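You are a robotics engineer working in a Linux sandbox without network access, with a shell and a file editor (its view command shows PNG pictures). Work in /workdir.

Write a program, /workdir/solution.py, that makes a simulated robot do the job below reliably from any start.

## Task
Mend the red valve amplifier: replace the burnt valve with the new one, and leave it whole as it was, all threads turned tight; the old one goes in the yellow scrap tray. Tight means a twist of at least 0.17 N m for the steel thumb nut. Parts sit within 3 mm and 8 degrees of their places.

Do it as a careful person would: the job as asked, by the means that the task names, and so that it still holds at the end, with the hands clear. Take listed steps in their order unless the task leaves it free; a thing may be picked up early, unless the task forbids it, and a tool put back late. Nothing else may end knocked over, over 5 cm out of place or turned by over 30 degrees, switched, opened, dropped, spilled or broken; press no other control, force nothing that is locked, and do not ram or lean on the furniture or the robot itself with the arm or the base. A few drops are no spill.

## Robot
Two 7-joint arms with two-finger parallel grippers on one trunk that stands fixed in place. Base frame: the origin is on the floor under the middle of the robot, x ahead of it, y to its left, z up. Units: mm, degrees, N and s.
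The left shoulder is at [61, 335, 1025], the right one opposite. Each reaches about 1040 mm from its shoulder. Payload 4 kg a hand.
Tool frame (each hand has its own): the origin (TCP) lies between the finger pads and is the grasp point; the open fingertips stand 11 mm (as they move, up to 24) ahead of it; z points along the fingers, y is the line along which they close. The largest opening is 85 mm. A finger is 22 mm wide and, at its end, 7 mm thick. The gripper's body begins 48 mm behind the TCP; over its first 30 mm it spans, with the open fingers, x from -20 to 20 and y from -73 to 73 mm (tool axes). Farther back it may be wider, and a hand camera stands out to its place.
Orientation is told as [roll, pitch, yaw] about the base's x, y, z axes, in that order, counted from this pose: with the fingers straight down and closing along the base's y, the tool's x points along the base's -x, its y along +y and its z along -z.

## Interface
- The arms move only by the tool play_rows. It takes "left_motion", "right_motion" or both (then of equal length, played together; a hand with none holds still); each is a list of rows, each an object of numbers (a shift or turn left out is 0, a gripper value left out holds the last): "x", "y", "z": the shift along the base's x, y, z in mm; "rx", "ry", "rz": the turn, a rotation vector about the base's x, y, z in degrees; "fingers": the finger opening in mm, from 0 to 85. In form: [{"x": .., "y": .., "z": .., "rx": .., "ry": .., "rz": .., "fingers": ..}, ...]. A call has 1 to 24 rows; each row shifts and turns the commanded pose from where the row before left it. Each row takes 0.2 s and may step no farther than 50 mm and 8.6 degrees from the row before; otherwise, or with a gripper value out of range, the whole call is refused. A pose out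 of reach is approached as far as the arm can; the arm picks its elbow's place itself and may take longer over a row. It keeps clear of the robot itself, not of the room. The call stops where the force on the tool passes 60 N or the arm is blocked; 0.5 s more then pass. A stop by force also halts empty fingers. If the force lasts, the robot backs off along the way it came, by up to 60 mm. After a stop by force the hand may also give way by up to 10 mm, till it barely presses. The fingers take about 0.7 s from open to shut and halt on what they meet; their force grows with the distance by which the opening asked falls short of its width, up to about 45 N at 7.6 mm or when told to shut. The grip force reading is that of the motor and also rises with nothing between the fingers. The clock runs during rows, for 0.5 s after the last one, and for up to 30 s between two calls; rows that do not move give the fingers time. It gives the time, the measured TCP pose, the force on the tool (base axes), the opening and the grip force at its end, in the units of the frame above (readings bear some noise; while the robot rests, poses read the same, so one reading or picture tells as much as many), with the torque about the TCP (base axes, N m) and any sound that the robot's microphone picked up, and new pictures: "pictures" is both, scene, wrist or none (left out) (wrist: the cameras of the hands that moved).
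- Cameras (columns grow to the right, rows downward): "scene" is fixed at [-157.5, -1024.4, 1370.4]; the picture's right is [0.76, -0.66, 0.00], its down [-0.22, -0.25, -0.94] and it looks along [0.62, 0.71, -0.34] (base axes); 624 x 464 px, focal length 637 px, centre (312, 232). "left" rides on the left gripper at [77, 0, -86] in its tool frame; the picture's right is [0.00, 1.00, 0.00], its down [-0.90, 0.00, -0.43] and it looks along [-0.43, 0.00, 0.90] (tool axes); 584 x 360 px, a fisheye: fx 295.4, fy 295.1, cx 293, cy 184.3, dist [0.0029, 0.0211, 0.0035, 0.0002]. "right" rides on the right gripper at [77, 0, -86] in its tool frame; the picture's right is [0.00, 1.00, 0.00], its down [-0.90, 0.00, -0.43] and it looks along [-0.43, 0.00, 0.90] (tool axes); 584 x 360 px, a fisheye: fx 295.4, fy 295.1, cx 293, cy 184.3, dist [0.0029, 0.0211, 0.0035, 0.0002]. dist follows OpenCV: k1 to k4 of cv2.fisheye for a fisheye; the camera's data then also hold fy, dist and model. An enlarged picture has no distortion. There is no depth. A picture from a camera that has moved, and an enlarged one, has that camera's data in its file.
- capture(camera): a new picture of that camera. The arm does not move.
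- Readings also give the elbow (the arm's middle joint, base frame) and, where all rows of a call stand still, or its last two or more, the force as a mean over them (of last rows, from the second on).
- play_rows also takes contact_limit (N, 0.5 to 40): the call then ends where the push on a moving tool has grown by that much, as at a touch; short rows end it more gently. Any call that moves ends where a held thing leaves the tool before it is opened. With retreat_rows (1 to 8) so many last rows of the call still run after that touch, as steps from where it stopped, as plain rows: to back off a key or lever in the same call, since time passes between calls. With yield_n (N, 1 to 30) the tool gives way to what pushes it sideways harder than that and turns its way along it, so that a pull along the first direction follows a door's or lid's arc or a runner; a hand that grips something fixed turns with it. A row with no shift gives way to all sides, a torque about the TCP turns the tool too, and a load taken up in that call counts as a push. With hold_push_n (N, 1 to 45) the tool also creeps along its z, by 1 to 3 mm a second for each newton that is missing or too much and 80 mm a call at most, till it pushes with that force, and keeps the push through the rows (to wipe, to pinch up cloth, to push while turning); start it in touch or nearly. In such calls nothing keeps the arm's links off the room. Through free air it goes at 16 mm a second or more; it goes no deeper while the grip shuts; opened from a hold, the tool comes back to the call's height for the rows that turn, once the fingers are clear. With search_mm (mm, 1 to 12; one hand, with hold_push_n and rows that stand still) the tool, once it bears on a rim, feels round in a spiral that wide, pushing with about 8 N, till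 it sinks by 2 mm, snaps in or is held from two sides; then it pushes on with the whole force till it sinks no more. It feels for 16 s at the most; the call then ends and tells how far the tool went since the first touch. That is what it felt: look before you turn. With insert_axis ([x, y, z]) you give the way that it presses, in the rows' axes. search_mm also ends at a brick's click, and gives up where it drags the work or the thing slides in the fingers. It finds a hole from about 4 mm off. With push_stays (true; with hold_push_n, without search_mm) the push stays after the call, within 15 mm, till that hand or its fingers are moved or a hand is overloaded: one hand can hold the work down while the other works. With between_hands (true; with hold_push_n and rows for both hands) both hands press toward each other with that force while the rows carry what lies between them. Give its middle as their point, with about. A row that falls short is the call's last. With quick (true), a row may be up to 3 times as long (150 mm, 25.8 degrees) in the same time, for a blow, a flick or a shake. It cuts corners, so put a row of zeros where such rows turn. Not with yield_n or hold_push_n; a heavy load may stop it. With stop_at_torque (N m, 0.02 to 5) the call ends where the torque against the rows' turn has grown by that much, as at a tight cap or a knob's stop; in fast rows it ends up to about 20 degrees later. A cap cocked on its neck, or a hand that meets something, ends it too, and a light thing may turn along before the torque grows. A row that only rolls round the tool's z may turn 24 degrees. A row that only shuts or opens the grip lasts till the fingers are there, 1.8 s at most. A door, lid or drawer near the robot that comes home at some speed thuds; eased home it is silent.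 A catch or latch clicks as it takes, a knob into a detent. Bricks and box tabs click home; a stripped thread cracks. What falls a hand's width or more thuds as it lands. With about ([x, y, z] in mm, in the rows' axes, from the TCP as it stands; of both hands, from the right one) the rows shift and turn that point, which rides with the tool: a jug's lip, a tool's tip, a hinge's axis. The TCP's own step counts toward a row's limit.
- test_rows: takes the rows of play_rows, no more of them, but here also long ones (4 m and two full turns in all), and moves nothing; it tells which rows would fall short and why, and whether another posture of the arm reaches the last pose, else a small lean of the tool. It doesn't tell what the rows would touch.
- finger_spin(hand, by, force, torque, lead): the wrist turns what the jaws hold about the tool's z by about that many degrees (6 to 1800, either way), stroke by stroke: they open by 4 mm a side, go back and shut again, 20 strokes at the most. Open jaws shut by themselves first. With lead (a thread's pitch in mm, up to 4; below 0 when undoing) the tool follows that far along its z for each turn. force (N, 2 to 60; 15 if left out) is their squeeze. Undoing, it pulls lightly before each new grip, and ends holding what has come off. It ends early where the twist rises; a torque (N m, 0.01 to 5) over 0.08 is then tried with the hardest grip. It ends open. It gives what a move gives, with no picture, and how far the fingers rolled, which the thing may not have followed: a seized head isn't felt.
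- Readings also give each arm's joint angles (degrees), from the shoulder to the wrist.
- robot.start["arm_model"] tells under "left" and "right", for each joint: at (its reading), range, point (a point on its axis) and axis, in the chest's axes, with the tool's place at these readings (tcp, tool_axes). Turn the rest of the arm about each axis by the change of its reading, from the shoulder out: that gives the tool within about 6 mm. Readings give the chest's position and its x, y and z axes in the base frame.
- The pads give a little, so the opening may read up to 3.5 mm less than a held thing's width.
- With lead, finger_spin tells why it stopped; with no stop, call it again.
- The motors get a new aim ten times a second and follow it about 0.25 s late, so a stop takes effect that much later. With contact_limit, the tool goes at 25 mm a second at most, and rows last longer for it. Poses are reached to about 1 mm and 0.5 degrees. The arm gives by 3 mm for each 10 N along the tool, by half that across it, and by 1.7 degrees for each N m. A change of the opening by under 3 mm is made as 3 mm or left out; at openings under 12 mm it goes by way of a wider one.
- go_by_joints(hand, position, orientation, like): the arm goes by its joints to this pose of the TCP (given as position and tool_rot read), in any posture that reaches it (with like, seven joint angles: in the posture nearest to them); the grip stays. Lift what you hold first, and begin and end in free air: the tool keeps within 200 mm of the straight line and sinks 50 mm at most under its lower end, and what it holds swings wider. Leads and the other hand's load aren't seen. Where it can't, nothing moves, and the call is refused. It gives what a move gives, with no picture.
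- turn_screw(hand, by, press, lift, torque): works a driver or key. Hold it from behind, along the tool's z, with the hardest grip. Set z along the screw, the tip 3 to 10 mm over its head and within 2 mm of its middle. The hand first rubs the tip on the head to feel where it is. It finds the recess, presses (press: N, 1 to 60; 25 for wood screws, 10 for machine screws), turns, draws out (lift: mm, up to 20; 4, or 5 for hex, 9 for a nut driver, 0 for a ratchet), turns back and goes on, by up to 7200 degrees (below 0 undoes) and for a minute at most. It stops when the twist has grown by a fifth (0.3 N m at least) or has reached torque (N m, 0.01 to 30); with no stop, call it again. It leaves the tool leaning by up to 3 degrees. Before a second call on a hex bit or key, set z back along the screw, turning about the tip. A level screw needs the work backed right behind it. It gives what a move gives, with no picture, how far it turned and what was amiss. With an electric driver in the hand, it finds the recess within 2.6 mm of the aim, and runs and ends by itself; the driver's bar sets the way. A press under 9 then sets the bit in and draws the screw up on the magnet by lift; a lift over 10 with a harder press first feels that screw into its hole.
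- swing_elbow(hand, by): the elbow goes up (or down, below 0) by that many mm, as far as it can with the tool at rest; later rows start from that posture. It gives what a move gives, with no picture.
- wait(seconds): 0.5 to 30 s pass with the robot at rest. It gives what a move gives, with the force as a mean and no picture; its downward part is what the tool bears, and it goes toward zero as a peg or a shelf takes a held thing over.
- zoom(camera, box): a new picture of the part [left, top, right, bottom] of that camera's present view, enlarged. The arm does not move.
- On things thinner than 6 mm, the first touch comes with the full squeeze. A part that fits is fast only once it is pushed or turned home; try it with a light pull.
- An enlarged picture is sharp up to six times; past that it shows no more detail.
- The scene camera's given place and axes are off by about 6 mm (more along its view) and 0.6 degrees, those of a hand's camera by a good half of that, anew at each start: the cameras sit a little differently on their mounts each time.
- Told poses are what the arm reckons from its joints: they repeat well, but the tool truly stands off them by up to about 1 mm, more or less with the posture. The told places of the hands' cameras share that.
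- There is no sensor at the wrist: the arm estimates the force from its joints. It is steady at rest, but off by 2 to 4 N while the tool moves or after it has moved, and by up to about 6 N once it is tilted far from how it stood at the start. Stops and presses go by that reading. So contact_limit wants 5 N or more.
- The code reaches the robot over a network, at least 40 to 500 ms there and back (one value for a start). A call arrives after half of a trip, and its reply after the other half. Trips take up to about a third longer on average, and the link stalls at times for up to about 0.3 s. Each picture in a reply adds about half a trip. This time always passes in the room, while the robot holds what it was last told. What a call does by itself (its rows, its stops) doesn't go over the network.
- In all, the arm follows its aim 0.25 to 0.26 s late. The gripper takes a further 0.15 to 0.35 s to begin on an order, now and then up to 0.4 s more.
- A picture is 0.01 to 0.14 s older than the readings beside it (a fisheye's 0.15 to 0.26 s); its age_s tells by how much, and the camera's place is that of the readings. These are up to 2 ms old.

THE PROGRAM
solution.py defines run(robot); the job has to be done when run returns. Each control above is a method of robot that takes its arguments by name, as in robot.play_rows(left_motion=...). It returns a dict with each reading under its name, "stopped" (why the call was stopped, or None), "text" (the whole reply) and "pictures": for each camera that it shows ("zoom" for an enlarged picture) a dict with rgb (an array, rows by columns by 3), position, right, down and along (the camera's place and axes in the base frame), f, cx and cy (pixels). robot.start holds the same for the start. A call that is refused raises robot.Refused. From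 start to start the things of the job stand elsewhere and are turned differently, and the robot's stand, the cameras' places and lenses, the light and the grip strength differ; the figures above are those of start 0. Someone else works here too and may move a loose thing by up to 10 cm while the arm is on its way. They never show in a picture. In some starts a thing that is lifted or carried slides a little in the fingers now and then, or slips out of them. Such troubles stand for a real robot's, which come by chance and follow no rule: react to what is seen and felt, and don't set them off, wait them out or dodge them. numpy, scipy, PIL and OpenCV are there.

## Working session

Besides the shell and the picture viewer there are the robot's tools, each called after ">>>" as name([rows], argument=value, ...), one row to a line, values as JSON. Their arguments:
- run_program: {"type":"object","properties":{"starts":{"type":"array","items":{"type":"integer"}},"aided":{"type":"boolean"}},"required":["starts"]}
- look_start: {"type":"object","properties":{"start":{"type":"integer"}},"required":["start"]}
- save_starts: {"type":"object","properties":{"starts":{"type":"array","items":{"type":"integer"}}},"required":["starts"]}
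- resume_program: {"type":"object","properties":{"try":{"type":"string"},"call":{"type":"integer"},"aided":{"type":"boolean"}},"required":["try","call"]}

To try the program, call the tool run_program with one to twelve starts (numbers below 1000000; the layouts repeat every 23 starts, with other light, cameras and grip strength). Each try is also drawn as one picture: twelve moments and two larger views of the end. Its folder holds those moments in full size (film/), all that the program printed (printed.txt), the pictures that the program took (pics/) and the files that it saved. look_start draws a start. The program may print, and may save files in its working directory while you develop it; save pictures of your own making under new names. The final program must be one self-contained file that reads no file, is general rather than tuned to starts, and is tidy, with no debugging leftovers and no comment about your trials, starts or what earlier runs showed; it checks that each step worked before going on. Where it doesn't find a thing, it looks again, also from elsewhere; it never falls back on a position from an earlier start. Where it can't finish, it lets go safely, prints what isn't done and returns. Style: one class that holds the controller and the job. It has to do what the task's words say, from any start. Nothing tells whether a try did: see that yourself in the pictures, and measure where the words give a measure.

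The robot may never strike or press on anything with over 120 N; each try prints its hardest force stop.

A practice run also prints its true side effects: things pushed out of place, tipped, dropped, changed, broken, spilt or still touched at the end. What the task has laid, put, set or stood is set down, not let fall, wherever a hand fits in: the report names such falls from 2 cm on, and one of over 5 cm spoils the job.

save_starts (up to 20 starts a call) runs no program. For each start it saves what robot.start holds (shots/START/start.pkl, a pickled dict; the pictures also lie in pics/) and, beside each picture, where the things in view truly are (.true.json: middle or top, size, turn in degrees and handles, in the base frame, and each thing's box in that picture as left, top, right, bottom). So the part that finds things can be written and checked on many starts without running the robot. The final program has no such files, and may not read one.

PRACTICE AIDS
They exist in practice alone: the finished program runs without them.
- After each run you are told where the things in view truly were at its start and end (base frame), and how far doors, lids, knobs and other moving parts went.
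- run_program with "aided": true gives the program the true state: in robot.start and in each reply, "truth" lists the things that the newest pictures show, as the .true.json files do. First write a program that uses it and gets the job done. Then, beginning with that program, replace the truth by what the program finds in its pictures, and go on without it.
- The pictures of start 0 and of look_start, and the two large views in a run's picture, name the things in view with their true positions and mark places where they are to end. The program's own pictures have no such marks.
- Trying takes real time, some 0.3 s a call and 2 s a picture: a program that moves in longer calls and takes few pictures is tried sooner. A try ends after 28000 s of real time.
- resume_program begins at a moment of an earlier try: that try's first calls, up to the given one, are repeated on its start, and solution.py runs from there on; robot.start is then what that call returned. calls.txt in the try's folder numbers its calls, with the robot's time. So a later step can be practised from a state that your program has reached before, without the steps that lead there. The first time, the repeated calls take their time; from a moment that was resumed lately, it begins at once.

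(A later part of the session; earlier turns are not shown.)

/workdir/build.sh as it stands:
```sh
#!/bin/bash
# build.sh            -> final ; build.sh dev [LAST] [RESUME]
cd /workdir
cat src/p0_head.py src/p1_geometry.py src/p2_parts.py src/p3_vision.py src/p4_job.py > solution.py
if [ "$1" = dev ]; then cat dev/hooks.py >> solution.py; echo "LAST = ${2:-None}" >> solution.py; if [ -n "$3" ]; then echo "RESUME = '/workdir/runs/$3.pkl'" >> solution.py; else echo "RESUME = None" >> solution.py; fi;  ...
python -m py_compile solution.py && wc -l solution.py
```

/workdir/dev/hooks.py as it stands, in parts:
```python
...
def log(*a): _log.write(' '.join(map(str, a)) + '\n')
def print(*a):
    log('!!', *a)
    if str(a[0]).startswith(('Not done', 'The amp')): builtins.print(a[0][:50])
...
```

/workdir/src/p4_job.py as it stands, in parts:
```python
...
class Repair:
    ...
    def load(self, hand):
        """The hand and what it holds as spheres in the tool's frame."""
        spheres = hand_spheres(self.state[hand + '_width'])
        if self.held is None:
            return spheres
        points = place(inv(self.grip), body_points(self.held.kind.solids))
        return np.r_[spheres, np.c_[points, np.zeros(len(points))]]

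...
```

>>> run_program(starts=[214,215,216,217,218,219,220,221,222,223,224,225])

```text
start 214: the program ran to its end; ended at 1560 s after 602 calls; force stops 0; side effects: none; picture: runs/037_start214/film.png
truly, at the start (base frame, mm): red valve amplifier middle [627.0, 45.0, 799.0], turned -75.0 degrees; black valve guard middle [599.0, 37.0, 840.0], turned -75.0 degrees; small valve middle [583.0, 95.0, 828.0], turned -75.0 degrees; small valve middle [593.0, 57.0, 828.0], turned -75.0 degrees; new valve middle [549.0, -308.0, 766.0], turned 8.0 degrees; steel thumb nut middle [566.0, 159.0, 807.0], turned -75.0 degrees; steel thumb nut middle [632.0, -84.0, 807.0], turned -75.0 degrees; burnt valve middle [611.0, -7.0, 837.0], turned -75.0 degrees; yellow scrap tray top [871.0, 203.0, 754.0], turned -72.0 degrees; blue cloth middle [668.0, 310.0, 771.0], its own corners [[555.0, 290.0, 751.0], [659.0, 310.0, 751.0], [793.0, 383.0, 752.0], [630.0, 268.0, 754.0]], 18% lying open; wooden valve holder middle [662.0, -257.0, 762.0], turned -101.0 degrees
truly, at the end (base frame, mm): red valve amplifier middle [627.0, 45.0, 799.0], turned -75.0 degrees; black valve guard middle [599.0, 38.0, 840.0], turned -75.0 degrees; new valve middle [611.0, -7.0, 837.0], turned 25.0 degrees; steel thumb nut middle [566.0, 159.0, 807.0], turned -109.0 degrees; steel thumb nut middle [632.0, -84.0, 807.0], turned -109.0 degrees; burnt valve middle [869.0, 202.0, 770.0], turned 49.0 degrees; yellow scrap tray top [871.0, 203.0, 754.0], turned -72.0 degrees; blue cloth middle [668.0, 310.0, 771.0], its own corners [[555.0, 290.0, 751.0], [659.0, 310.0, 751.0], [793.0, 383.0, 752.0], [630.0, 268.0, 754.0]], 18% lying open; wooden valve holder middle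 [662.0, -257.0, 762.0], turned -101.0 degrees
the new valve seems to have been moved
The amplifier is mended.

start 215: the program ran to its end; ended at 1382 s after 575 calls; force stops 0; side effects: none; picture: runs/037_start215/film.png
truly, at the start (base frame, mm): red valve amplifier middle [671.0, -60.0, 799.0], turned -96.0 degrees; black valve guard middle [642.0, -57.0, 840.0], turned -96.0 degrees; small valve middle [647.0, 3.0, 828.0], turned -96.0 degrees; small valve middle [644.0, -37.0, 828.0], turned -96.0 degrees; new valve middle [753.0, -305.0, 765.0], turned 87.0 degrees; steel thumb nut middle [654.0, 68.0, 807.0], turned -96.0 degrees; steel thumb nut middle [629.0, -182.0, 807.0], turned -96.0 degrees; burnt valve middle [637.0, -103.0, 837.0], turned -96.0 degrees; yellow scrap tray top [883.0, 174.0, 754.0], turned -106.0 degrees
truly, at the end (base frame, mm): red valve amplifier middle [671.0, -60.0, 799.0], turned -96.0 degrees; black valve guard middle [641.0, -57.0, 840.0], turned -96.0 degrees; small valve middle [647.0, 3.0, 828.0], turned -96.0 degrees; small valve middle [644.0, -37.0, 828.0], turned -96.0 degrees; new valve middle [637.0, -103.0, 837.0], turned 144.0 degrees; steel thumb nut middle [654.0, 68.0, 807.0], turned -111.0 degrees; steel thumb nut middle [629.0, -182.0, 807.0], turned -116.0 degrees; burnt valve middle [882.0, 171.0, 770.0], turned 52.0 degrees; yellow scrap tray top [883.0, 174.0, 754.0], turned -106.0 degrees; blue cloth middle [668.0, 310.0, 771.0], its own corners [[555.0, 290.0, 751.0], [659.0, 310.0, 751.0], [793.0, 383.0, 752.0], [630.0, 268.0, 754.0]], 18% lying open; wooden valve holder middle [661.0, -302.0, 762.0], turned -89.0 degrees
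The amplifier is mended.

start 216: the program ran to its end; ended at 1419 s after 608 calls; force stops 0; side effects: none; picture: runs/037_start216/film.png
truly, at the start (base frame, mm): red valve amplifier middle [622.0, 44.0, 799.0], turned -77.0 degrees; black valve guard middle [593.0, 37.0, 840.0], turned -77.0 degrees; small valve middle [579.0, 96.0, 828.0], turned -77.0 degrees; small valve middle [588.0, 57.0, 828.0], turned -77.0 degrees; new valve middle [573.0, -220.0, 766.0], turned 66.0 degrees; steel thumb nut middle [565.0, 160.0, 807.0], turned -77.0 degrees; steel thumb nut middle [621.0, -86.0, 807.0], turned -77.0 degrees; burnt valve middle [603.0, -8.0, 837.0], turned -77.0 degrees; yellow scrap tray top [860.0, 292.0, 754.0], turned -91.0 degrees; wooden valve holder middle [624.0, -243.0, 762.0], turned -129.0 degrees
truly, at the end (base frame, mm): red valve amplifier middle [622.0, 44.0, 799.0], turned -77.0 degrees; black valve guard middle [594.0, 37.0, 840.0], turned -77.0 degrees; new valve middle [603.0, -8.0, 837.0], turned -77.0 degrees; steel thumb nut middle [565.0, 160.0, 807.0], turned -109.0 degrees; steel thumb nut middle [621.0, -86.0, 807.0], turned -64.0 degrees; burnt valve middle [862.0, 293.0, 769.0], turned 41.0 degrees; yellow scrap tray top [860.0, 292.0, 754.0], turned -91.0 degrees; blue cloth middle [668.0, 360.0, 771.0], its own corners [[555.0, 340.0, 751.0], [659.0, 360.0, 751.0], [793.0, 433.0, 752.0], [630.0, 318.0, 754.0]], 18% lying open; wooden valve holder middle [650.0, -259.0, 762.0], turned -130.0 degrees
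the right thumb nut slipped out of the fingers
The amplifier is mended.

start 217: the program ran to its end; ended at 1570 s after 690 calls; force stops 0; side effects: none; picture: runs/037_start217/film.png
truly, at the start (base frame, mm): red valve amplifier middle [551.0, -392.0, 799.0], turned -143.0 degrees; black valve guard middle [533.0, -369.0, 840.0], turned -143.0 degrees; small valve middle [580.0, -332.0, 828.0], turned -143.0 degrees; small valve middle [548.0, -357.0, 828.0], turned -143.0 degrees; new valve middle [374.0, -622.0, 765.0], turned -25.0 degrees; steel thumb nut middle [633.0, -292.0, 807.0], turned -143.0 degrees; steel thumb nut middle [433.0, -445.0, 807.0], turned -143.0 degrees; burnt valve middle [496.0, -397.0, 837.0], turned -143.0 degrees; yellow scrap tray top [900.0, -427.0, 754.0], turned -146.0 degrees; wooden valve holder middle [324.0, -609.0, 762.0], turned -117.0 degrees
truly, at the end (base frame, mm): red valve amplifier middle [550.0, -392.0, 799.0], turned -143.0 degrees; black valve guard middle [533.0, -369.0, 840.0], turned -142.0 degrees; small valve middle [580.0, -332.0, 828.0], turned -143.0 degrees; small valve middle [548.0, -357.0, 828.0], turned -143.0 degrees; new valve middle [496.0, -397.0, 837.0], turned 98.0 degrees; steel thumb nut middle [633.0, -292.0, 807.0], turned -177.0 degrees; steel thumb nut middle [432.0, -445.0, 807.0], turned -177.0 degrees; burnt valve middle [904.0, -422.0, 769.0], turned -121.0 degrees; yellow scrap tray top [900.0, -427.0, 754.0], turned -146.0 degrees; wooden valve holder middle [298.0, -594.0, 762.0], turned -117.0 degrees; blue cloth middle [798.0, -217.0, 771.0], its own corners [[704.0, -151.0, 751.0], [791.0, -211.0, 751.0], [938.0, -255.0, 752.0], [741.0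, -220.0, 754.0]], 18% lying open; yellow scrap tray middle [900.0, -427.0, 765.0], turned -146.0 degrees
the fingers met something on their way down to the guard
the guard slipped out of the fingers
The amplifier is mended.

start 218: the program ran to its end; ended at 1438 s after 625 calls; force stops 0; side effects: none; picture: runs/037_start218/film.png
truly, at the start (base frame, mm): red valve amplifier middle [613.0, 23.0, 799.0], turned -106.0 degrees; black valve guard middle [585.0, 31.0, 840.0], turned -106.0 degrees; small valve middle [601.0, 89.0, 828.0], turned -106.0 degrees; small valve middle [590.0, 50.0, 828.0], turned -106.0 degrees; new valve middle [645.0, -327.0, 765.0], turned -96.0 degrees; steel thumb nut middle [619.0, 152.0, 807.0], turned -106.0 degrees; steel thumb nut middle [551.0, -90.0, 807.0], turned -106.0 degrees; burnt valve middle [573.0, -13.0, 837.0], turned -106.0 degrees; yellow scrap tray top [873.0, 196.0, 754.0], turned -81.0 degrees; wooden valve holder middle [650.0, -273.0, 762.0], turned -74.0 degrees; blue cloth middle [668.0, 310.0, 771.0], its own corners [[555.0, 290.0, 751.0], [659.0, 310.0, 751.0], [793.0, 383.0, 752.0], [630.0, 268.0, 754.0]], 18% lying open
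truly, at the end (base frame, mm): red valve amplifier middle [613.0, 23.0, 799.0], turned -106.0 degrees; black valve guard middle [586.0, 32.0, 840.0], turned -105.0 degrees; new valve middle [573.0, -13.0, 837.0], turned 150.0 degrees; steel thumb nut middle [619.0, 152.0, 807.0], turned -136.0 degrees; steel thumb nut middle [551.0, -90.0, 807.0], turned -137.0 degrees; burnt valve middle [871.0, 194.0, 770.0], turned 52.0 degrees; yellow scrap tray top [873.0, 196.0, 754.0], turned -81.0 degrees; blue cloth middle [668.0, 310.0, 771.0], its own corners [[555.0, 290.0, 751.0], [659.0, 310.0, 751.0], [793.0, 383.0, 752.0], [630.0, 268.0, 754.0]], 18% lying open; wooden valve holder middle [651.0, -242.0, 762.0], turned -75.0 degrees
The amplifier is mended.

start 219: the program ran to its end; ended at 1411 s after 603 calls; force stops 0; side effects: none; picture: runs/037_start219/film.png
truly, at the start (base frame, mm): red valve amplifier middle [653.0, -7.0, 799.0], turned -86.0 degrees; black valve guard middle [624.0, -9.0, 840.0], turned -86.0 degrees; small valve middle [620.0, 51.0, 828.0], turned -86.0 degrees; small valve middle [623.0, 11.0, 828.0], turned -86.0 degrees; new valve middle [611.0, -230.0, 766.0], turned 141.0 degrees; steel thumb nut middle [615.0, 117.0, 807.0], turned -86.0 degrees; steel thumb nut middle [633.0, -135.0, 807.0], turned -86.0 degrees; burnt valve middle [627.0, -55.0, 837.0], turned -86.0 degrees; yellow scrap tray top [884.0, 159.0, 754.0], turned -77.0 degrees
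truly, at the end (base frame, mm): red valve amplifier middle [653.0, -7.0, 799.0], turned -86.0 degrees; black valve guard middle [624.0, -7.0, 840.0], turned -86.0 degrees; small valve middle [620.0, 51.0, 828.0], turned -86.0 degrees; small valve middle [622.0, 11.0, 828.0], turned -86.0 degrees; new valve middle [627.0, -55.0, 837.0], turned 109.0 degrees; steel thumb nut middle [615.0, 117.0, 807.0], turned -116.0 degrees; steel thumb nut middle [633.0, -134.0, 807.0], turned 96.0 degrees; burnt valve middle [883.0, 156.0, 769.0], turned 56.0 degrees; yellow scrap tray top [885.0, 159.0, 754.0], turned -77.0 degrees; blue cloth middle [668.0, 310.0, 771.0], its own corners [[555.0, 290.0, 751.0], [659.0, 310.0, 751.0], [793.0, 383.0, 752.0], [630.0, 268.0, 754.0]], 18% lying open; wooden valve holder middle [691.0, -288.0, 762.0], turned -86.0 degrees
the fingers missed the right thumb nut
The amplifier is mended.

start 220: the program ran to its end; ended at 1412 s after 611 calls; force stops 0; side effects: none; picture: runs/037_start220/film.png
truly, at the start (base frame, mm): red valve amplifier middle [608.0, 22.0, 799.0], turned -87.0 degrees; black valve guard middle [579.0, 20.0, 840.0], turned -87.0 degrees; small valve middle [576.0, 80.0, 828.0], turned -87.0 degrees; small valve middle [578.0, 40.0, 828.0], turned -87.0 degrees; new valve middle [671.0, -401.0, 766.0], turned -123.0 degrees; steel thumb nut middle [573.0, 146.0, 807.0], turned -87.0 degrees; steel thumb nut middle [585.0, -105.0, 807.0], turned -87.0 degrees; burnt valve middle [581.0, -25.0, 837.0], turned -87.0 degrees; yellow scrap tray top [879.0, 157.0, 754.0], turned -114.0 degrees; blue cloth middle [668.0, 260.0, 771.0], its own corners [[555.0, 240.0, 751.0], [659.0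, 260.0, 751.0], [793.0, 333.0, 752.0], [630.0, 218.0, 754.0]], 18% lying open; wooden valve holder middle [621.0, -373.0, 762.0], turned -84.0 degrees
truly, at the end (base frame, mm): red valve amplifier middle [608.0, 22.0, 799.0], turned -87.0 degrees; black valve guard middle [580.0, 20.0, 840.0], turned -87.0 degrees; steel thumb nut middle [573.0, 146.0, 807.0], turned -120.0 degrees; steel thumb nut middle [585.0, -105.0, 807.0], turned -120.0 degrees; burnt valve middle [878.0, 152.0, 770.0], turned 48.0 degrees; yellow scrap tray top [879.0, 157.0, 754.0], turned -114.0 degrees; wooden valve holder middle [595.0, -357.0, 762.0], turned -85.0 degrees; blue cloth middle [668.0, 260.0, 771.0], its own corners [[555.0, 240.0, 751.0], [659.0, 260.0, 751.0], [793.0, 333.0, 752.0], [630.0, 218.0, 754.0]], 18% lying open
The amplifier is mended.

start 221: the program ran to its end; ended at 1421 s after 609 calls; force stops 0; side effects: none; picture: runs/037_start221/film.png
truly, at the start (base frame, mm): red valve amplifier middle [638.0, -21.0, 799.0], turned -82.0 degrees; black valve guard middle [609.0, -25.0, 840.0], turned -82.0 degrees; small valve middle [600.0, 34.0, 828.0], turned -82.0 degrees; small valve middle [606.0, -6.0, 828.0], turned -82.0 degrees; new valve middle [682.0, -286.0, 803.0], turned -122.0 degrees; steel thumb nut middle [590.0, 99.0, 807.0], turned -82.0 degrees; steel thumb nut middle [627.0, -150.0, 807.0], turned -82.0 degrees; burnt valve middle [615.0, -71.0, 837.0], turned -82.0 degrees; yellow scrap tray top [883.0, 192.0, 754.0], turned -83.0 degrees
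truly, at the end (base frame, mm): red valve amplifier middle [638.0, -21.0, 799.0], turned -82.0 degrees; black valve guard middle [609.0, -25.0, 840.0], turned -82.0 degrees; small valve middle [600.0, 34.0, 828.0], turned -82.0 degrees; small valve middle [606.0, -6.0, 828.0], turned -82.0 degrees; new valve middle [615.0, -71.0, 837.0], turned -96.0 degrees; steel thumb nut middle [590.0, 99.0, 807.0], turned -175.0 degrees; steel thumb nut middle [627.0, -150.0, 807.0], turned -116.0 degrees; burnt valve middle [883.0, 190.0, 770.0], turned 50.0 degrees; yellow scrap tray top [883.0, 192.0, 754.0], turned -83.0 degrees; blue cloth middle [668.0, 310.0, 771.0], its own corners [[555.0, 290.0, 751.0], [659.0, 310.0, 751.0], [793.0, 383.0, 752.0], [630.0, 268.0, 754.0]], 18% lying open; wooden valve holder middle [682.0, -286.0, 762.0], turned -122.0 degrees
the fingers missed the left thumb nut
The amplifier is mended.

start 222: the program ran to its end; ended at 1441 s after 607 calls; force stops 0; side effects: none; picture: runs/037_start222/film.png
truly, at the start (base frame, mm): red valve amplifier middle [581.0, 72.0, 799.0], turned -82.0 degrees; black valve guard middle [552.0, 68.0, 840.0], turned -82.0 degrees; small valve middle [544.0, 127.0, 828.0], turned -82.0 degrees; small valve middle [549.0, 88.0, 828.0], turned -82.0 degrees; new valve middle [671.0, -272.0, 766.0], turned -99.0 degrees; steel thumb nut middle [534.0, 193.0, 807.0], turned -82.0 degrees; steel thumb nut middle [570.0, -57.0, 807.0], turned -82.0 degrees; burnt valve middle [559.0, 22.0, 837.0], turned -82.0 degrees; yellow scrap tray top [831.0, 186.0, 754.0], turned -77.0 degrees; wooden valve holder middle [623.0, -259.0, 762.0], turned -85.0 degrees
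truly, at the end (base frame, mm): red valve amplifier middle [581.0, 72.0, 799.0], turned -82.0 degrees; black valve guard middle [552.0, 67.0, 840.0], turned -81.0 degrees; small valve middle [543.0, 127.0, 828.0], turned -82.0 degrees; small valve middle [549.0, 88.0, 828.0], turned -82.0 degrees; new valve middle [559.0, 22.0, 837.0], turned 172.0 degrees; steel thumb nut middle [533.0, 192.0, 807.0], turned -116.0 degrees; steel thumb nut middle [570.0, -57.0, 807.0], turned -123.0 degrees; burnt valve middle [831.0, 183.0, 770.0], turned 67.0 degrees; yellow scrap tray top [831.0, 186.0, 754.0], turned -77.0 degrees; blue cloth middle [668.0, 310.0, 771.0], its own corners [[555.0, 290.0, 751.0], [659.0, 310.0, 751.0], [793.0, 383.0, 752.0], [630.0, 268.0, 754.0]], 18% lying open; wooden valve holder middle [594.0, -260.0, 762.0], turned -86.0 degrees
The amplifier is mended.

start 223: the program ran to its end; ended at 1371 s after 581 calls; force stops 0; side effects: none; picture: runs/037_start223/film.png
truly, at the start (base frame, mm): red valve amplifier middle [698.0, -111.0, 799.0], turned -103.0 degrees; black valve guard middle [669.0, -104.0, 840.0], turned -103.0 degrees; small valve middle [683.0, -46.0, 828.0], turned -103.0 degrees; small valve middle [674.0, -85.0, 828.0], turned -103.0 degrees; new valve middle [577.0, -404.0, 766.0], turned -162.0 degrees; steel thumb nut middle [697.0, 19.0, 807.0], turned -103.0 degrees; steel thumb nut middle [641.0, -227.0, 807.0], turned -103.0 degrees; burnt valve middle [659.0, -149.0, 837.0], turned -103.0 degrees; yellow scrap tray top [854.0, 168.0, 754.0], turned -101.0 degrees; blue cloth middle [668.0, 260.0, 771.0], its own corners [[555.0, 240.0, 751.0], [659.0, 260.0, 751.0], [793.0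, 333.0, 752.0], [630.0, 218.0, 754.0]], 18% lying open
truly, at the end (base frame, mm): red valve amplifier middle [698.0, -111.0, 799.0], turned -103.0 degrees; black valve guard middle [670.0, -104.0, 840.0], turned -103.0 degrees; new valve middle [659.0, -149.0, 837.0], turned 22.0 degrees; steel thumb nut middle [697.0, 19.0, 807.0], turned -133.0 degrees; steel thumb nut middle [641.0, -227.0, 807.0], turned 105.0 degrees; burnt valve middle [852.0, 165.0, 770.0], turned 38.0 degrees; yellow scrap tray top [854.0, 168.0, 754.0], turned -101.0 degrees; wooden valve holder middle [655.0, -361.0, 762.0], turned -103.0 degrees; blue cloth middle [668.0, 260.0, 771.0], its own corners [[555.0, 240.0, 751.0], [659.0, 260.0, 751.0], [793.0, 333.0, 752.0], [630.0, 218.0, 754.0]], 18% lying open
The amplifier is mended.

start 224: the program ran to its end; ended at 1572 s after 722 calls; force stops 0; side effects: none; picture: runs/037_start224/film.png
truly, at the start (base frame, mm): red valve amplifier middle [650.0, -113.0, 799.0], turned -79.0 degrees; black valve guard middle [621.0, -119.0, 840.0], turned -79.0 degrees; small valve middle [610.0, -60.0, 828.0], turned -79.0 degrees; small valve middle [617.0, -99.0, 828.0], turned -79.0 degrees; new valve middle [671.0, -358.0, 766.0], turned -103.0 degrees; steel thumb nut middle [597.0, 5.0, 807.0], turned -79.0 degrees; steel thumb nut middle [645.0, -242.0, 807.0], turned -79.0 degrees; burnt valve middle [630.0, -164.0, 837.0], turned -79.0 degrees; yellow scrap tray top [871.0, 195.0, 754.0], turned -68.0 degrees; wooden valve holder middle [621.0, -348.0, 762.0], turned -81.0 degrees
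truly, at the end (base frame, mm): red valve amplifier middle [650.0, -113.0, 799.0], turned -79.0 degrees; black valve guard middle [621.0, -118.0, 840.0], turned -79.0 degrees; new valve middle [629.0, -164.0, 837.0], turned -80.0 degrees; steel thumb nut middle [597.0, 5.0, 807.0], turned 111.0 degrees; steel thumb nut middle [645.0, -242.0, 807.0], turned -114.0 degrees; burnt valve middle [873.0, 198.0, 770.0], turned 46.0 degrees; yellow scrap tray top [871.0, 195.0, 754.0], turned -68.0 degrees; wooden valve holder middle [590.0, -348.0, 762.0], turned -81.0 degrees; blue cloth middle [668.0, 260.0, 771.0], its own corners [[555.0, 240.0, 751.0], [659.0, 260.0, 751.0], [793.0, 333.0, 752.0], [630.0, 218.0, 754.0]], 18% lying open
the left thumb nut slipped out of the fingers
the left thumb nut seems to have been moved
The amplifier is mended.

start 225: the program ran to its end; ended at 1392 s after 579 calls; force stops 0; side effects: none; picture: runs/037_start225/film.png
truly, at the start (base frame, mm): red valve amplifier middle [481.0, -396.0, 799.0], turned -145.0 degrees; black valve guard middle [465.0, -371.0, 840.0], turned -145.0 degrees; small valve middle [514.0, -337.0, 828.0], turned -145.0 degrees; small valve middle [481.0, -360.0, 828.0], turned -145.0 degrees; new valve middle [302.0, -655.0, 766.0], turned 140.0 degrees; steel thumb nut middle [568.0, -299.0, 807.0], turned -145.0 degrees; steel thumb nut middle [361.0, -444.0, 807.0], turned -145.0 degrees; burnt valve middle [427.0, -398.0, 837.0], turned -145.0 degrees; yellow scrap tray top [780.0, -400.0, 754.0], turned -136.0 degrees; wooden valve holder middle [351.0, -586.0, 762.0], turned -165.0 degrees; blue cloth middle [762.0, -182.0, 771.0], its own corners [[669.0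, -116.0, 751.0], [756.0, -176.0, 751.0], [902.0, -220.0, 752.0], [706.0, -185.0, 754.0]], 18% lying open
truly, at the end (base frame, mm): red valve amplifier middle [481.0, -396.0, 799.0], turned -145.0 degrees; black valve guard middle [465.0, -372.0, 840.0], turned -145.0 degrees; small valve middle [513.0, -337.0, 828.0], turned -145.0 degrees; small valve middle [481.0, -360.0, 828.0], turned -145.0 degrees; new valve middle [427.0, -398.0, 837.0], turned 127.0 degrees; steel thumb nut middle [567.0, -299.0, 807.0], turned -175.0 degrees; steel thumb nut middle [361.0, -444.0, 807.0], turned -176.0 degrees; burnt valve middle [777.0, -401.0, 770.0], turned -168.0 degrees; yellow scrap tray top [780.0, -400.0, 754.0], turned -136.0 degrees; wooden valve holder middle [351.0, -586.0, 762.0], turned -165.0 degrees; yellow scrap tray middle [780.0, -400.0, 765.0], turned -136.0 degrees; blue cloth middle [762.0, -182.0, 771.0], its own corners [[669.0, -116.0, 751.0], [756.0, -176.0, 751.0], [902.0, -220.0, 752.0], [706.0, -185.0, 754.0]], 18% lying open
The amplifier is mended.
```

```bash
cd /workdir && python - <<'E'
import glob,re
for f in sorted(glob.glob('runs/03[345]_start*/log.txt')):
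    L=open(f).read().split('\n'); out=[]
    for i,l in enumerate(L):
        if l.startswith('  tighten') and i+1<len(L):
            m=re.search(r'yaw (\S+)/(\S+)',L[i+1])
            if m:
                d=(float(m[2])-float(m[1])+180)%360-180
                out.append(f"{l[10:].split(' z')[0]} -> {d:.0f}")
    print(f[5:-8], ' | '.join(out))
E
```

```text
033_start109 S1 S0 -> -32 | S0 S0 -> -32
033_start160 S0 S1 -> -34 | S1 S1 -> -34
033_start162 S1 S1 -> -33 | S1 S1 -> -33
033_start164 
033_start167 
033_start171 S1 S22 -> -11 | S15 S16 -> -6
033_start175 
033_start179 S11 S11 -> -4 | S1 S15 -> -5
033_start182 S1 S2 -> -35 | S1 S2 -> -36
033_start76 
033_start85 
033_start92 S1 S2 -> -36 | S1 S2 -> -35
034_start164 S2 S2 -> -80 | S1 S0 -> -34
034_start167 S2 S1 -> -31 | S0 S1 -> -32
034_start175 S1 S1 -> -33 | S1 S1 -> -34
034_start184 S0 S0 -> -34 | S1 S2 -> -34
034_start185 S1 S0 -> -31 | S1 S1 -> -31
034_start186 S1 S1 -> -122
034_start188 S21 S22 -> -11 | S1 S1 -> -35
034_start189 S1 S17 -> -5 | S0 -60 S0 S1 -> -31
034_start190 S1 S1 -> -33 | S2 S2 -> -35
034_start193 S1 S1 -> -34 | S1 S1 -> -34
034_start76 S11 S2 -> -5 | S0 -60 S1 S1 -> -31
034_start85 S32 S2 -> -158 | S1 S1 -> 85
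035_start164 S1 S2 -> -35 | S2 S1 -> -34
035_start186 S11 S11 -> 90 | S37 S0 -> -30
035_start194 S0 S1 -> -32 | S1 S1 -> -32
035_start195 S2 S2 -> -35 | S2 S1 -> -35
035_start196 S0 S0 -> -30 | S1 S1 -> -30
035_start197 S2 S2 -> -36 | S2 S2 -> -37
035_start198 S1 S1 -> -34 | S0 S1 -> -34
035_start199 S1 S0 -> -30 | S2 S11 -> -43
035_start200 S2 S2 -> -129 | S2 S2 -> 9
035_start201 S1 S1 -> -33 | S0 S1 -> -33
035_start202 S0 S1 -> -26 | S0 S0 -> -28
035_start203 S11 S2 -> -4 | S0 S0 -> -31
```

View /workdir/runs/037_start217/film.png

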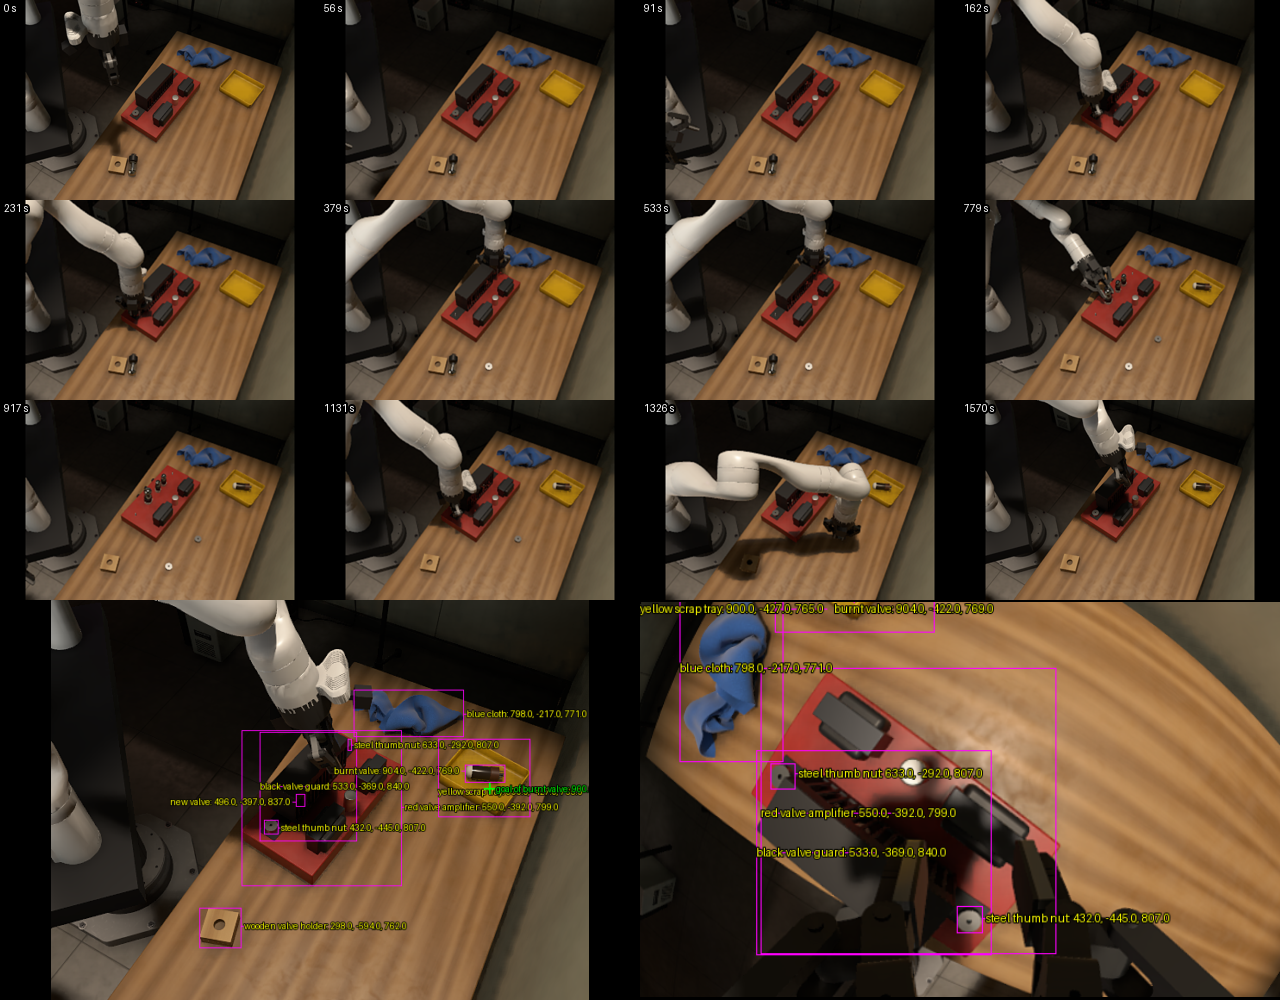

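View /workdir/runs/037_start220/film.png

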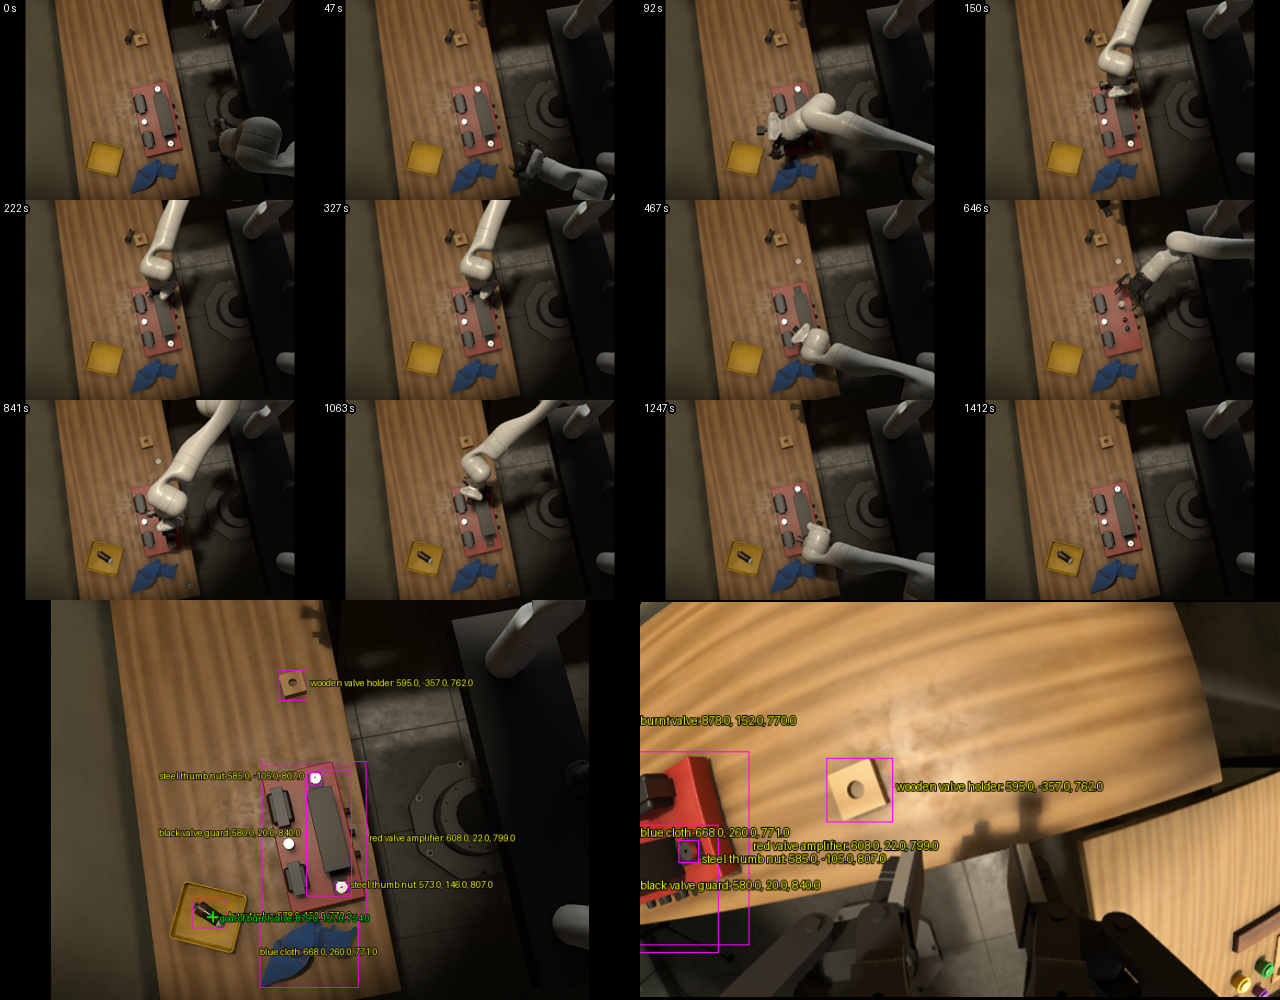

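```bash
cd /workdir && grep -n 'fit_nut\|tight\|catches\|centre\|felt' runs/034_start188/log.txt | cut -c1-200; grep -n -B12 -A4 finger_spin runs/034_start188/calls.txt | head -60; ls dev; ls runs | head -60
```

```text
19:  centre right [ 0.3 -0.5  0. ] total [ 0.3 -0.5  0. ] F [2.0, -1.1, -0.9] at [682.8 -72.4 829.8]
31:  centre left [0.7 0.4 0. ] total [0.7 0.4 0. ] F [1.7, 1.7, 1.1] at [618.7 170.6 829.8]
114:== fit_nut ['right thumb nut'] t 891.3 cpu 27 wall 1099
127:  catches True [682.7 -72.7 803.1] [-1.7, -0.6, -1.8]
128:  centre right [-0.2  0.4  0. ] total [ 0.  -0.1  0. ] F [3.7, 0.3, 1.0] at [682.5 -73.1 829.9]
129:  tighten S21 S22 z 830.0
130:  tight at [682.8 -72.7 806.7] err [-0.2 -0.7 -0.3] yaw -75.3/-86.0 tilt 0.0/0
131:== fit_nut ['left thumb nut'] t 1168.9 cpu 29 wall 1360
144:  catches True [618.2 170.5 802.4] [-1.1, 4.0, -0.4]
145:  centre left [-0.8  0.3  0. ] total [-0.1  0.7  0. ] F [-1.2, 1.9, 1.0] at [618.2 171.  829.5]
146:  tighten S1 S1 z 828.7
147:  tight at [618.9 170.9 806.4] err [-0.1 -0.1 -0.6] yaw -75.2/-110.0 tilt 0.0/0
485-485 1038.7 s play_rows
486-486 1050.3 s play_rows
487-487 1062.0 s play_rows
488-488 1073.6 s play_rows
489-489 1085.1 s play_rows
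490-490 1096.3 s play_rows
491-491 1107.7 s play_rows
492-492 1115.5 s play_rows
493-493 1117.0 s play_rows
494-494 1119.9 s play_rows
495-495 1121.0 s play_rows
496-496 1122.1 s play_rows
497:497 1135.5 s finger_spin
498-498 1137.8 s play_rows
499-499 1146.2 s play_rows
500-500 1147.5 s play_rows
501-501 1150.5 s play_rows
502-502 1151.5 s play_rows
503-503 1152.6 s play_rows
504:504 1165.0 s finger_spin
505-505 1167.1 s play_rows
506-506 1167.3 s zoom
507-507 1168.9 s play_rows
508-508 1169.1 s test_rows
--
566-566 1299.5 s play_rows
567-567 1310.5 s play_rows
568-568 1321.3 s play_rows
569-569 1331.9 s play_rows
570-570 1341.8 s play_rows
571-571 1352.0 s play_rows
572-572 1362.8 s play_rows
573-573 1373.2 s play_rows
574-574 1380.4 s play_rows
575-575 1381.9 s play_rows
576-576 1384.8 s play_rows
577-577 1385.9 s play_rows
578:578 1397.8 s finger_spin
579-579 1400.5 s play_rows
580-580 1406.9 s play_rows
581-581 1408.4 s play_rows
582-582 1411.3 s play_rows
583-583 1412.5 s play_rows
584-584 1413.5 s play_rows
585:585 1424.8 s finger_spin
586-586 1427.5 s play_rows
587-587 1428.6 s play_rows
588-588 1429.7 s play_rows
589-589 1429.9 s zoom
base.py
bench.py
calib.py
collect.py
dropper.py
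dry.py
e1.py
e10.py
e11.py
e2.py
e3.py
e4.py
e5.py
e6.py
e7.py
e8.py
e9.py
edit.py
extra_drops.py.off
fit.py
flip.py
hooks.py
insp.py
maps.py
maps2.py
nb2.py
nutbench.py
off.py
pre.py
003_start0
004_start23
005_start0
006_start0
007_start0
008_start0
009_start0
010_start0
011_start0
012_start0
013_start0
015_start1
015_start23
016_start10
016_start11
016_start12
016_start13
016_start2
016_start3
016_start4
016_start5
016_start6
016_start7
016_start8
016_start9
017_start0
018_start0
018_start3
019_start0
020_start0
021_start1
021_start10
021_start12
021_start14
021_start16
021_start17
021_start18
021_start21
021_start4
021_start6
021_start7
021_start9
022_start1
022_start10
022_start12
022_start14
022_start16
022_start17
022_start18
022_start21
022_start4
022_start6
022_start7
022_start9
023_start21
023_start7
024_start12
024_start21
025_start46
025_start48
```

```bash
cd /workdir && cp solution.py dev/final_037.py && cat > solution.py <<'E'
import numpy as np
from scipy.spatial.transform import Rotation
out = open('log.txt', 'a', buffering=1)
def run(robot):
    H = 'right'
    def note(tag, r):
        c = robot.capture(camera=H)
        p = np.array(r[H + '_position'])
        T = [t for t in c['truth'] if 'nut' in t['name']]
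        t = min(T, key=lambda t: np.linalg.norm(p - t['centre'])) if T else {}
        out.write(f"{tag:8s} tool {r[H + '_tool_rot'][2]:7.1f} z {p[2]:.1f} w {r[H + '_width']} grip {r[H + '_grasp_force']} F {r[H + '_contact_force']} T {r[H + '_ft_torque']} nut {t.get('centre')} {t.get('yaw')}\n")
    def play(rows): return robot.play_rows(**{H + '_motion': rows})
    onward = [{'rz': -68 / 3, 'z': -.25}] * 3
    back = [{k: -v for k, v in row.items()} for row in onward]
    note('start', robot.start)
    for k in range(7):
        note('stroke', play([{'fingers': 32.}] + back + [{'fingers': 0.}] + onward))
    for k in range(3):
        note('open', play([{'fingers': 32.}, {}]))
        note('back', play(back + [{}]))
        r = robot.finger_spin(hand=H, by=60, torque=.25)
        out.write(str(r['stopped']) + ' ' + str(r['fingers rolled']) + '\n')
        note('spin', r)
        d = r['fingers rolled']
        note('end', play([{'rz': -(68 - d) / 3, 'z': -.25}] * 3 + [{}]))
        for k in range(2):
            note('stroke', play([{'fingers': 32.}] + back + [{'fingers': 0.}] + onward))
    out.write(r['text'] + '\n')
E
```

```text
(no output)
```

>>> resume_program(try="034_start188", call=489, aided=true)

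```text
start 188: the program ran to its end; ended at 1204 s after 51 calls; force stops 0; side effects: amp nut1 is still touched; amp guard is still touched; picture: runs/038_start188/film.png
truly, at the start (base frame, mm): red valve amplifier middle [679.0, 57.0, 799.0], turned -75.0 degrees; black valve guard middle [651.0, 50.0, 840.0], turned -75.0 degrees; small valve middle [636.0, 108.0, 828.0], turned -75.0 degrees; small valve middle [646.0, 69.0, 828.0], turned -75.0 degrees; new valve middle [675.0, -319.0, 766.0], turned 62.0 degrees; steel thumb nut middle [619.0, 171.0, 807.0], turned -75.0 degrees; steel thumb nut middle [683.0, -72.0, 807.0], turned -75.0 degrees; burnt valve middle [663.0, 5.0, 837.0], turned -75.0 degrees; yellow scrap tray top [923.0, 189.0, 754.0], turned -88.0 degrees
truly, at the end (base frame, mm): red valve amplifier middle [679.0, 57.0, 799.0], turned -75.0 degrees; black valve guard middle [652.0, 49.0, 840.0], turned -75.0 degrees; small valve middle [635.0, 108.0, 828.0], turned -75.0 degrees; small valve middle [646.0, 69.0, 828.0], turned -75.0 degrees; new valve middle [662.0, 5.0, 837.0], turned -89.0 degrees; steel thumb nut middle [589.0, 384.0, 758.0], turned -7.0 degrees; steel thumb nut middle [683.0, -72.0, 807.0], turned -94.0 degrees; burnt valve middle [926.0, 195.0, 770.0], turned 81.0 degrees; yellow scrap tray top [923.0, 189.0, 754.0], turned -88.0 degrees; wooden valve holder middle [754.0, -344.0, 762.0], turned -104.0 degrees; blue cloth middle [718.0, 310.0, 771.0], its own corners [[605.0, 290.0, 751.0], [709.0, 310.0, 751.0], [843.0, 383.0, 752.0], [680.0, 268.0, 754.0]], 18% lying open; yellow scrap tray middle [923.0, 189.0, 765.0], turned -88.0 degrees
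```

```bash
cd /workdir && cut -c1-400 runs/038_start188/log.txt
```

```text
start    tool  -109.0 z 829.7 w 24.8 grip 40.0 F [2.1, 0.4, 0.5] T [-0.16, 0.38, 0.08] nut [683.0, -72.0, 808.0] -110.0
stroke   tool  -109.0 z 830.6 w 23.2 grip 39.8 F [3.0, 0.1, -0.1] T [0.3, 0.17, 0.09] nut [683.0, -72.0, 807.0] -177.0
stroke   tool  -109.1 z 830.7 w 24.8 grip 40.3 F [2.4, 0.9, 0.5] T [0.29, 0.18, 0.04] nut [683.0, -72.0, 807.0] 114.0
stroke   tool  -109.2 z 830.6 w 23.2 grip 40.0 F [1.0, 1.8, 2.0] T [0.01, 0.12, 0.01] nut [683.0, -72.0, 807.0] 48.0
stroke   tool  -109.5 z 829.6 w 24.8 grip 39.3 F [3.0, 2.3, 0.9] T [0.01, 0.13, 0.08] nut [683.0, -72.0, 807.0] -21.0
stroke   tool  -108.2 z 830.4 w 23.7 grip 39.5 F [3.3, -0.7, -1.2] T [0.03, 0.39, 0.63] nut [683.0, -72.0, 807.0] -83.0
stroke   tool  -108.5 z 830.3 w 23.2 grip 40.4 F [1.5, -1.6, -0.1] T [0.11, 0.21, 0.48] nut [683.0, -72.0, 807.0] -84.0
stroke   tool  -108.4 z 829.9 w 23.2 grip 39.5 F [4.7, 0.0, 0.8] T [-0.29, 0.55, 0.29] nut [683.0, -72.0, 807.0] -84.0
open     tool  -109.1 z 829.9 w 32.4 grip 0.0 F [1.0, 1.4, -1.4] T [-0.26, 0.22, 0.02] nut [683.0, -72.0, 807.0] -84.0
back     tool   -40.9 z 830.2 w 32.4 grip 0.1 F [1.5, 0.0, -0.6] T [0.03, 0.27, -0.06] nut [683.0, -72.0, 807.0] -84.0
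the twist at the wrist rose to the torque asked for 21.0
spin     tool   -62.2 z 830.5 w 37.3 grip 0.1 F [2.3, 2.3, 0.7] T [-0.42, 0.44, -0.02] nut [683.0, -72.0, 807.0] -85.0
end      tool  -109.4 z 830.1 w 37.3 grip 0.1 F [2.6, -1.5, 2.0] T [0.13, 0.49, 0.01] nut [683.0, -72.0, 807.0] -85.0
stroke   tool  -108.7 z 830.0 w 23.2 grip 39.8 F [2.6, -1.2, 0.2] T [0.12, 0.43, 0.32] nut [683.0, -72.0, 807.0] -85.0
stroke   tool  -108.9 z 830.0 w 23.2 grip 39.9 F [3.1, 0.8, 0.4] T [-0.02, 0.49, 0.23] nut [683.0, -72.0, 807.0] -85.0
open     tool  -109.5 z 830.1 w 32.4 grip 0.2 F [1.3, 0.4, -1.1] T [-0.14, 0.23, 0.03] nut [683.0, -72.0, 807.0] -85.0
back     tool   -41.2 z 830.4 w 32.4 grip 0.1 F [3.7, -0.5, 1.5] T [0.0, 0.49, 0.05] nut [683.0, -72.0, 807.0] -85.0
the twist at the wrist rose to the torque asked for 16.0
spin     tool   -63.1 z 830.7 w 37.3 grip 0.0 F [1.1, -3.2, -0.5] T [0.5, 0.19, 0.09] nut [683.0, -72.0, 807.0] -85.0
end      tool  -115.2 z 829.4 w 37.3 grip 0.2 F [-1.5, -6.4, -1.3] T [0.39, 0.31, 0.18] nut [683.0, -72.0, 807.0] -85.0
stroke   tool  -114.0 z 830.4 w 23.9 grip 39.8 F [1.6, -2.9, -0.3] T [0.55, 0.19, 0.34] nut [683.0, -72.0, 807.0] -86.0
stroke   tool  -114.4 z 830.0 w 23.2 grip 40.0 F [2.4, -0.4, 0.0] T [0.17, 0.33, 0.33] nut [683.0, -72.0, 807.0] -90.0
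open     tool  -114.8 z 830.4 w 32.0 grip 0.1 F [1.6, -4.1, -0.7] T [0.23, 0.38, 0.12] nut [683.0, -72.0, 807.0] -90.0
back     tool   -46.8 z 830.4 w 32.4 grip 0.0 F [1.3, -1.1, 1.0] T [0.14, 0.32, 0.03] nut [683.0, -72.0, 807.0] -90.0
the twist at the wrist rose to the torque asked for 18.0
spin     tool   -68.3 z 830.6 w 37.3 grip 0.1 F [2.6, 0.0, -1.1] T [-0.1, 0.43, 0.07] nut [683.0, -72.0, 807.0] -91.0
end      tool  -118.2 z 828.4 w 38.0 grip 2.2 F [-5.8, -8.7, 0.4] T [0.46, 0.27, 0.6] nut [683.0, -72.0, 807.0] -91.0
stroke   tool  -116.7 z 830.0 w 23.2 grip 39.6 F [-4.4, -4.9, 0.7] T [0.91, -0.46, 1.49] nut [683.0, -72.0, 807.0] -93.0
stroke   tool  -117.0 z 829.7 w 23.2 grip 39.5 F [-3.9, -4.1, 0.9] T [0.51, -0.19, 1.21] nut [683.0, -72.0, 807.0] -94.0
time_s: 1192.1
left_position: [540.1, 468.1, 1019.5]
left_tool_rot: [0.3, 20.0, -165.0]
left_contact_force: [-0.8, 0.3, -0.3]
left_mean force: [-0.82, 0.34, -0.31]
left_ft_torque: [-0.22, -0.16, 0.04]
left_width: 84.9
left_grasp_force: 0.0
left_joint angles: [5.4, 14.9, 28.3, 99.4, -12.5, 48.0, 12.7]
left_elbow: [171.2, 325.7, 1431.0]
right_position: [682.8, -71.9, 830.6]
right_tool_rot: [-0.4, -0.2, -68.3]
right_contact_force: [2.6, 0.0, -1.1]
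right_mean force: [2.59, 0.15, -0.64]
right_ft_torque: [-0.1, 0.43, 0.07]
right_width: 37.3
right_grasp_force: 0.1
right_joint angles: [8.7, 70.2, -53.2, 41.4, 49.5, 83.7, 70.8]
right_elbow: [451.0, -278.0, 1172.1]
chest position: [-0.1, -0.1, 1024.8]
chest axes: [[1.0, 0.0, 0.0], [0.0, 1.0, 0.0], [0.0, 0.0, 1.0]]
fingers rolled: 18.0
strokes: 2
stopped: the twist at the wrist rose to the torque asked for
```

```bash
cd /workdir && ./build.sh && cmp solution.py dev/final_037.py; cat runs/03[345]_start*/log.txt | grep heard | sed 's/ [0-9.]*$//' | sort | uniq -c | sort -rn | head; python - <<'E'
import glob,pickle,numpy as np,os
rows=[]
for d in sorted(glob.glob('runs/03[0-5]_start*')):
    if not os.path.exists(d+'/log.txt') or 'mended' not in open(d+'/log.txt').read(): continue
    fs=sorted(glob.glob(d+'/v/*.pkl'),key=lambda f:int(os.path.basename(f)[:-4]))
    if len(fs)<20: continue
    def rel(f):
        T=pickle.load(open(f,'rb'))['truth'] or []
        g=[t for t in T if 'guard' in t['name'] and 'centre' in t]; a=[t for t in T if 'amplifier' in t['name'] and 'centre' in t]
        if g and a: return np.array(g[0]['centre'])-a[0]['centre'], g[0]['yaw']-a[0]['yaw'], a[0]['yaw']
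    a,b=rel(fs[0]),rel(fs[-1])
    if a and b:
        e=b[0]-a[0]; c,s=np.cos(np.radians(a[2])),np.sin(np.radians(a[2]))
        rows.append((np.linalg.norm(e),e[0]*c+e[1]*s,-e[0]*s+e[1]*c,b[1]))
r=np.array(rows); print(len(r)); print(np.unique(r[:,0].round(1),return_counts=True)); print(r[:,1:].mean(0).round(2), r[:,1:].std(0).round(2), abs(r[:,1:]).max(0).round(1))
E
```

```text
1390 solution.py
     35     heard snap
     35     heard pop
      1     heard thud, thud
41
(array([0. , 1. , 1.4, 2. , 2.2]), array([14, 16,  6,  2,  3]))
[-0.39  0.36  0.05] [0.73 0.65 0.22] [2.2 2.  1. ]
```

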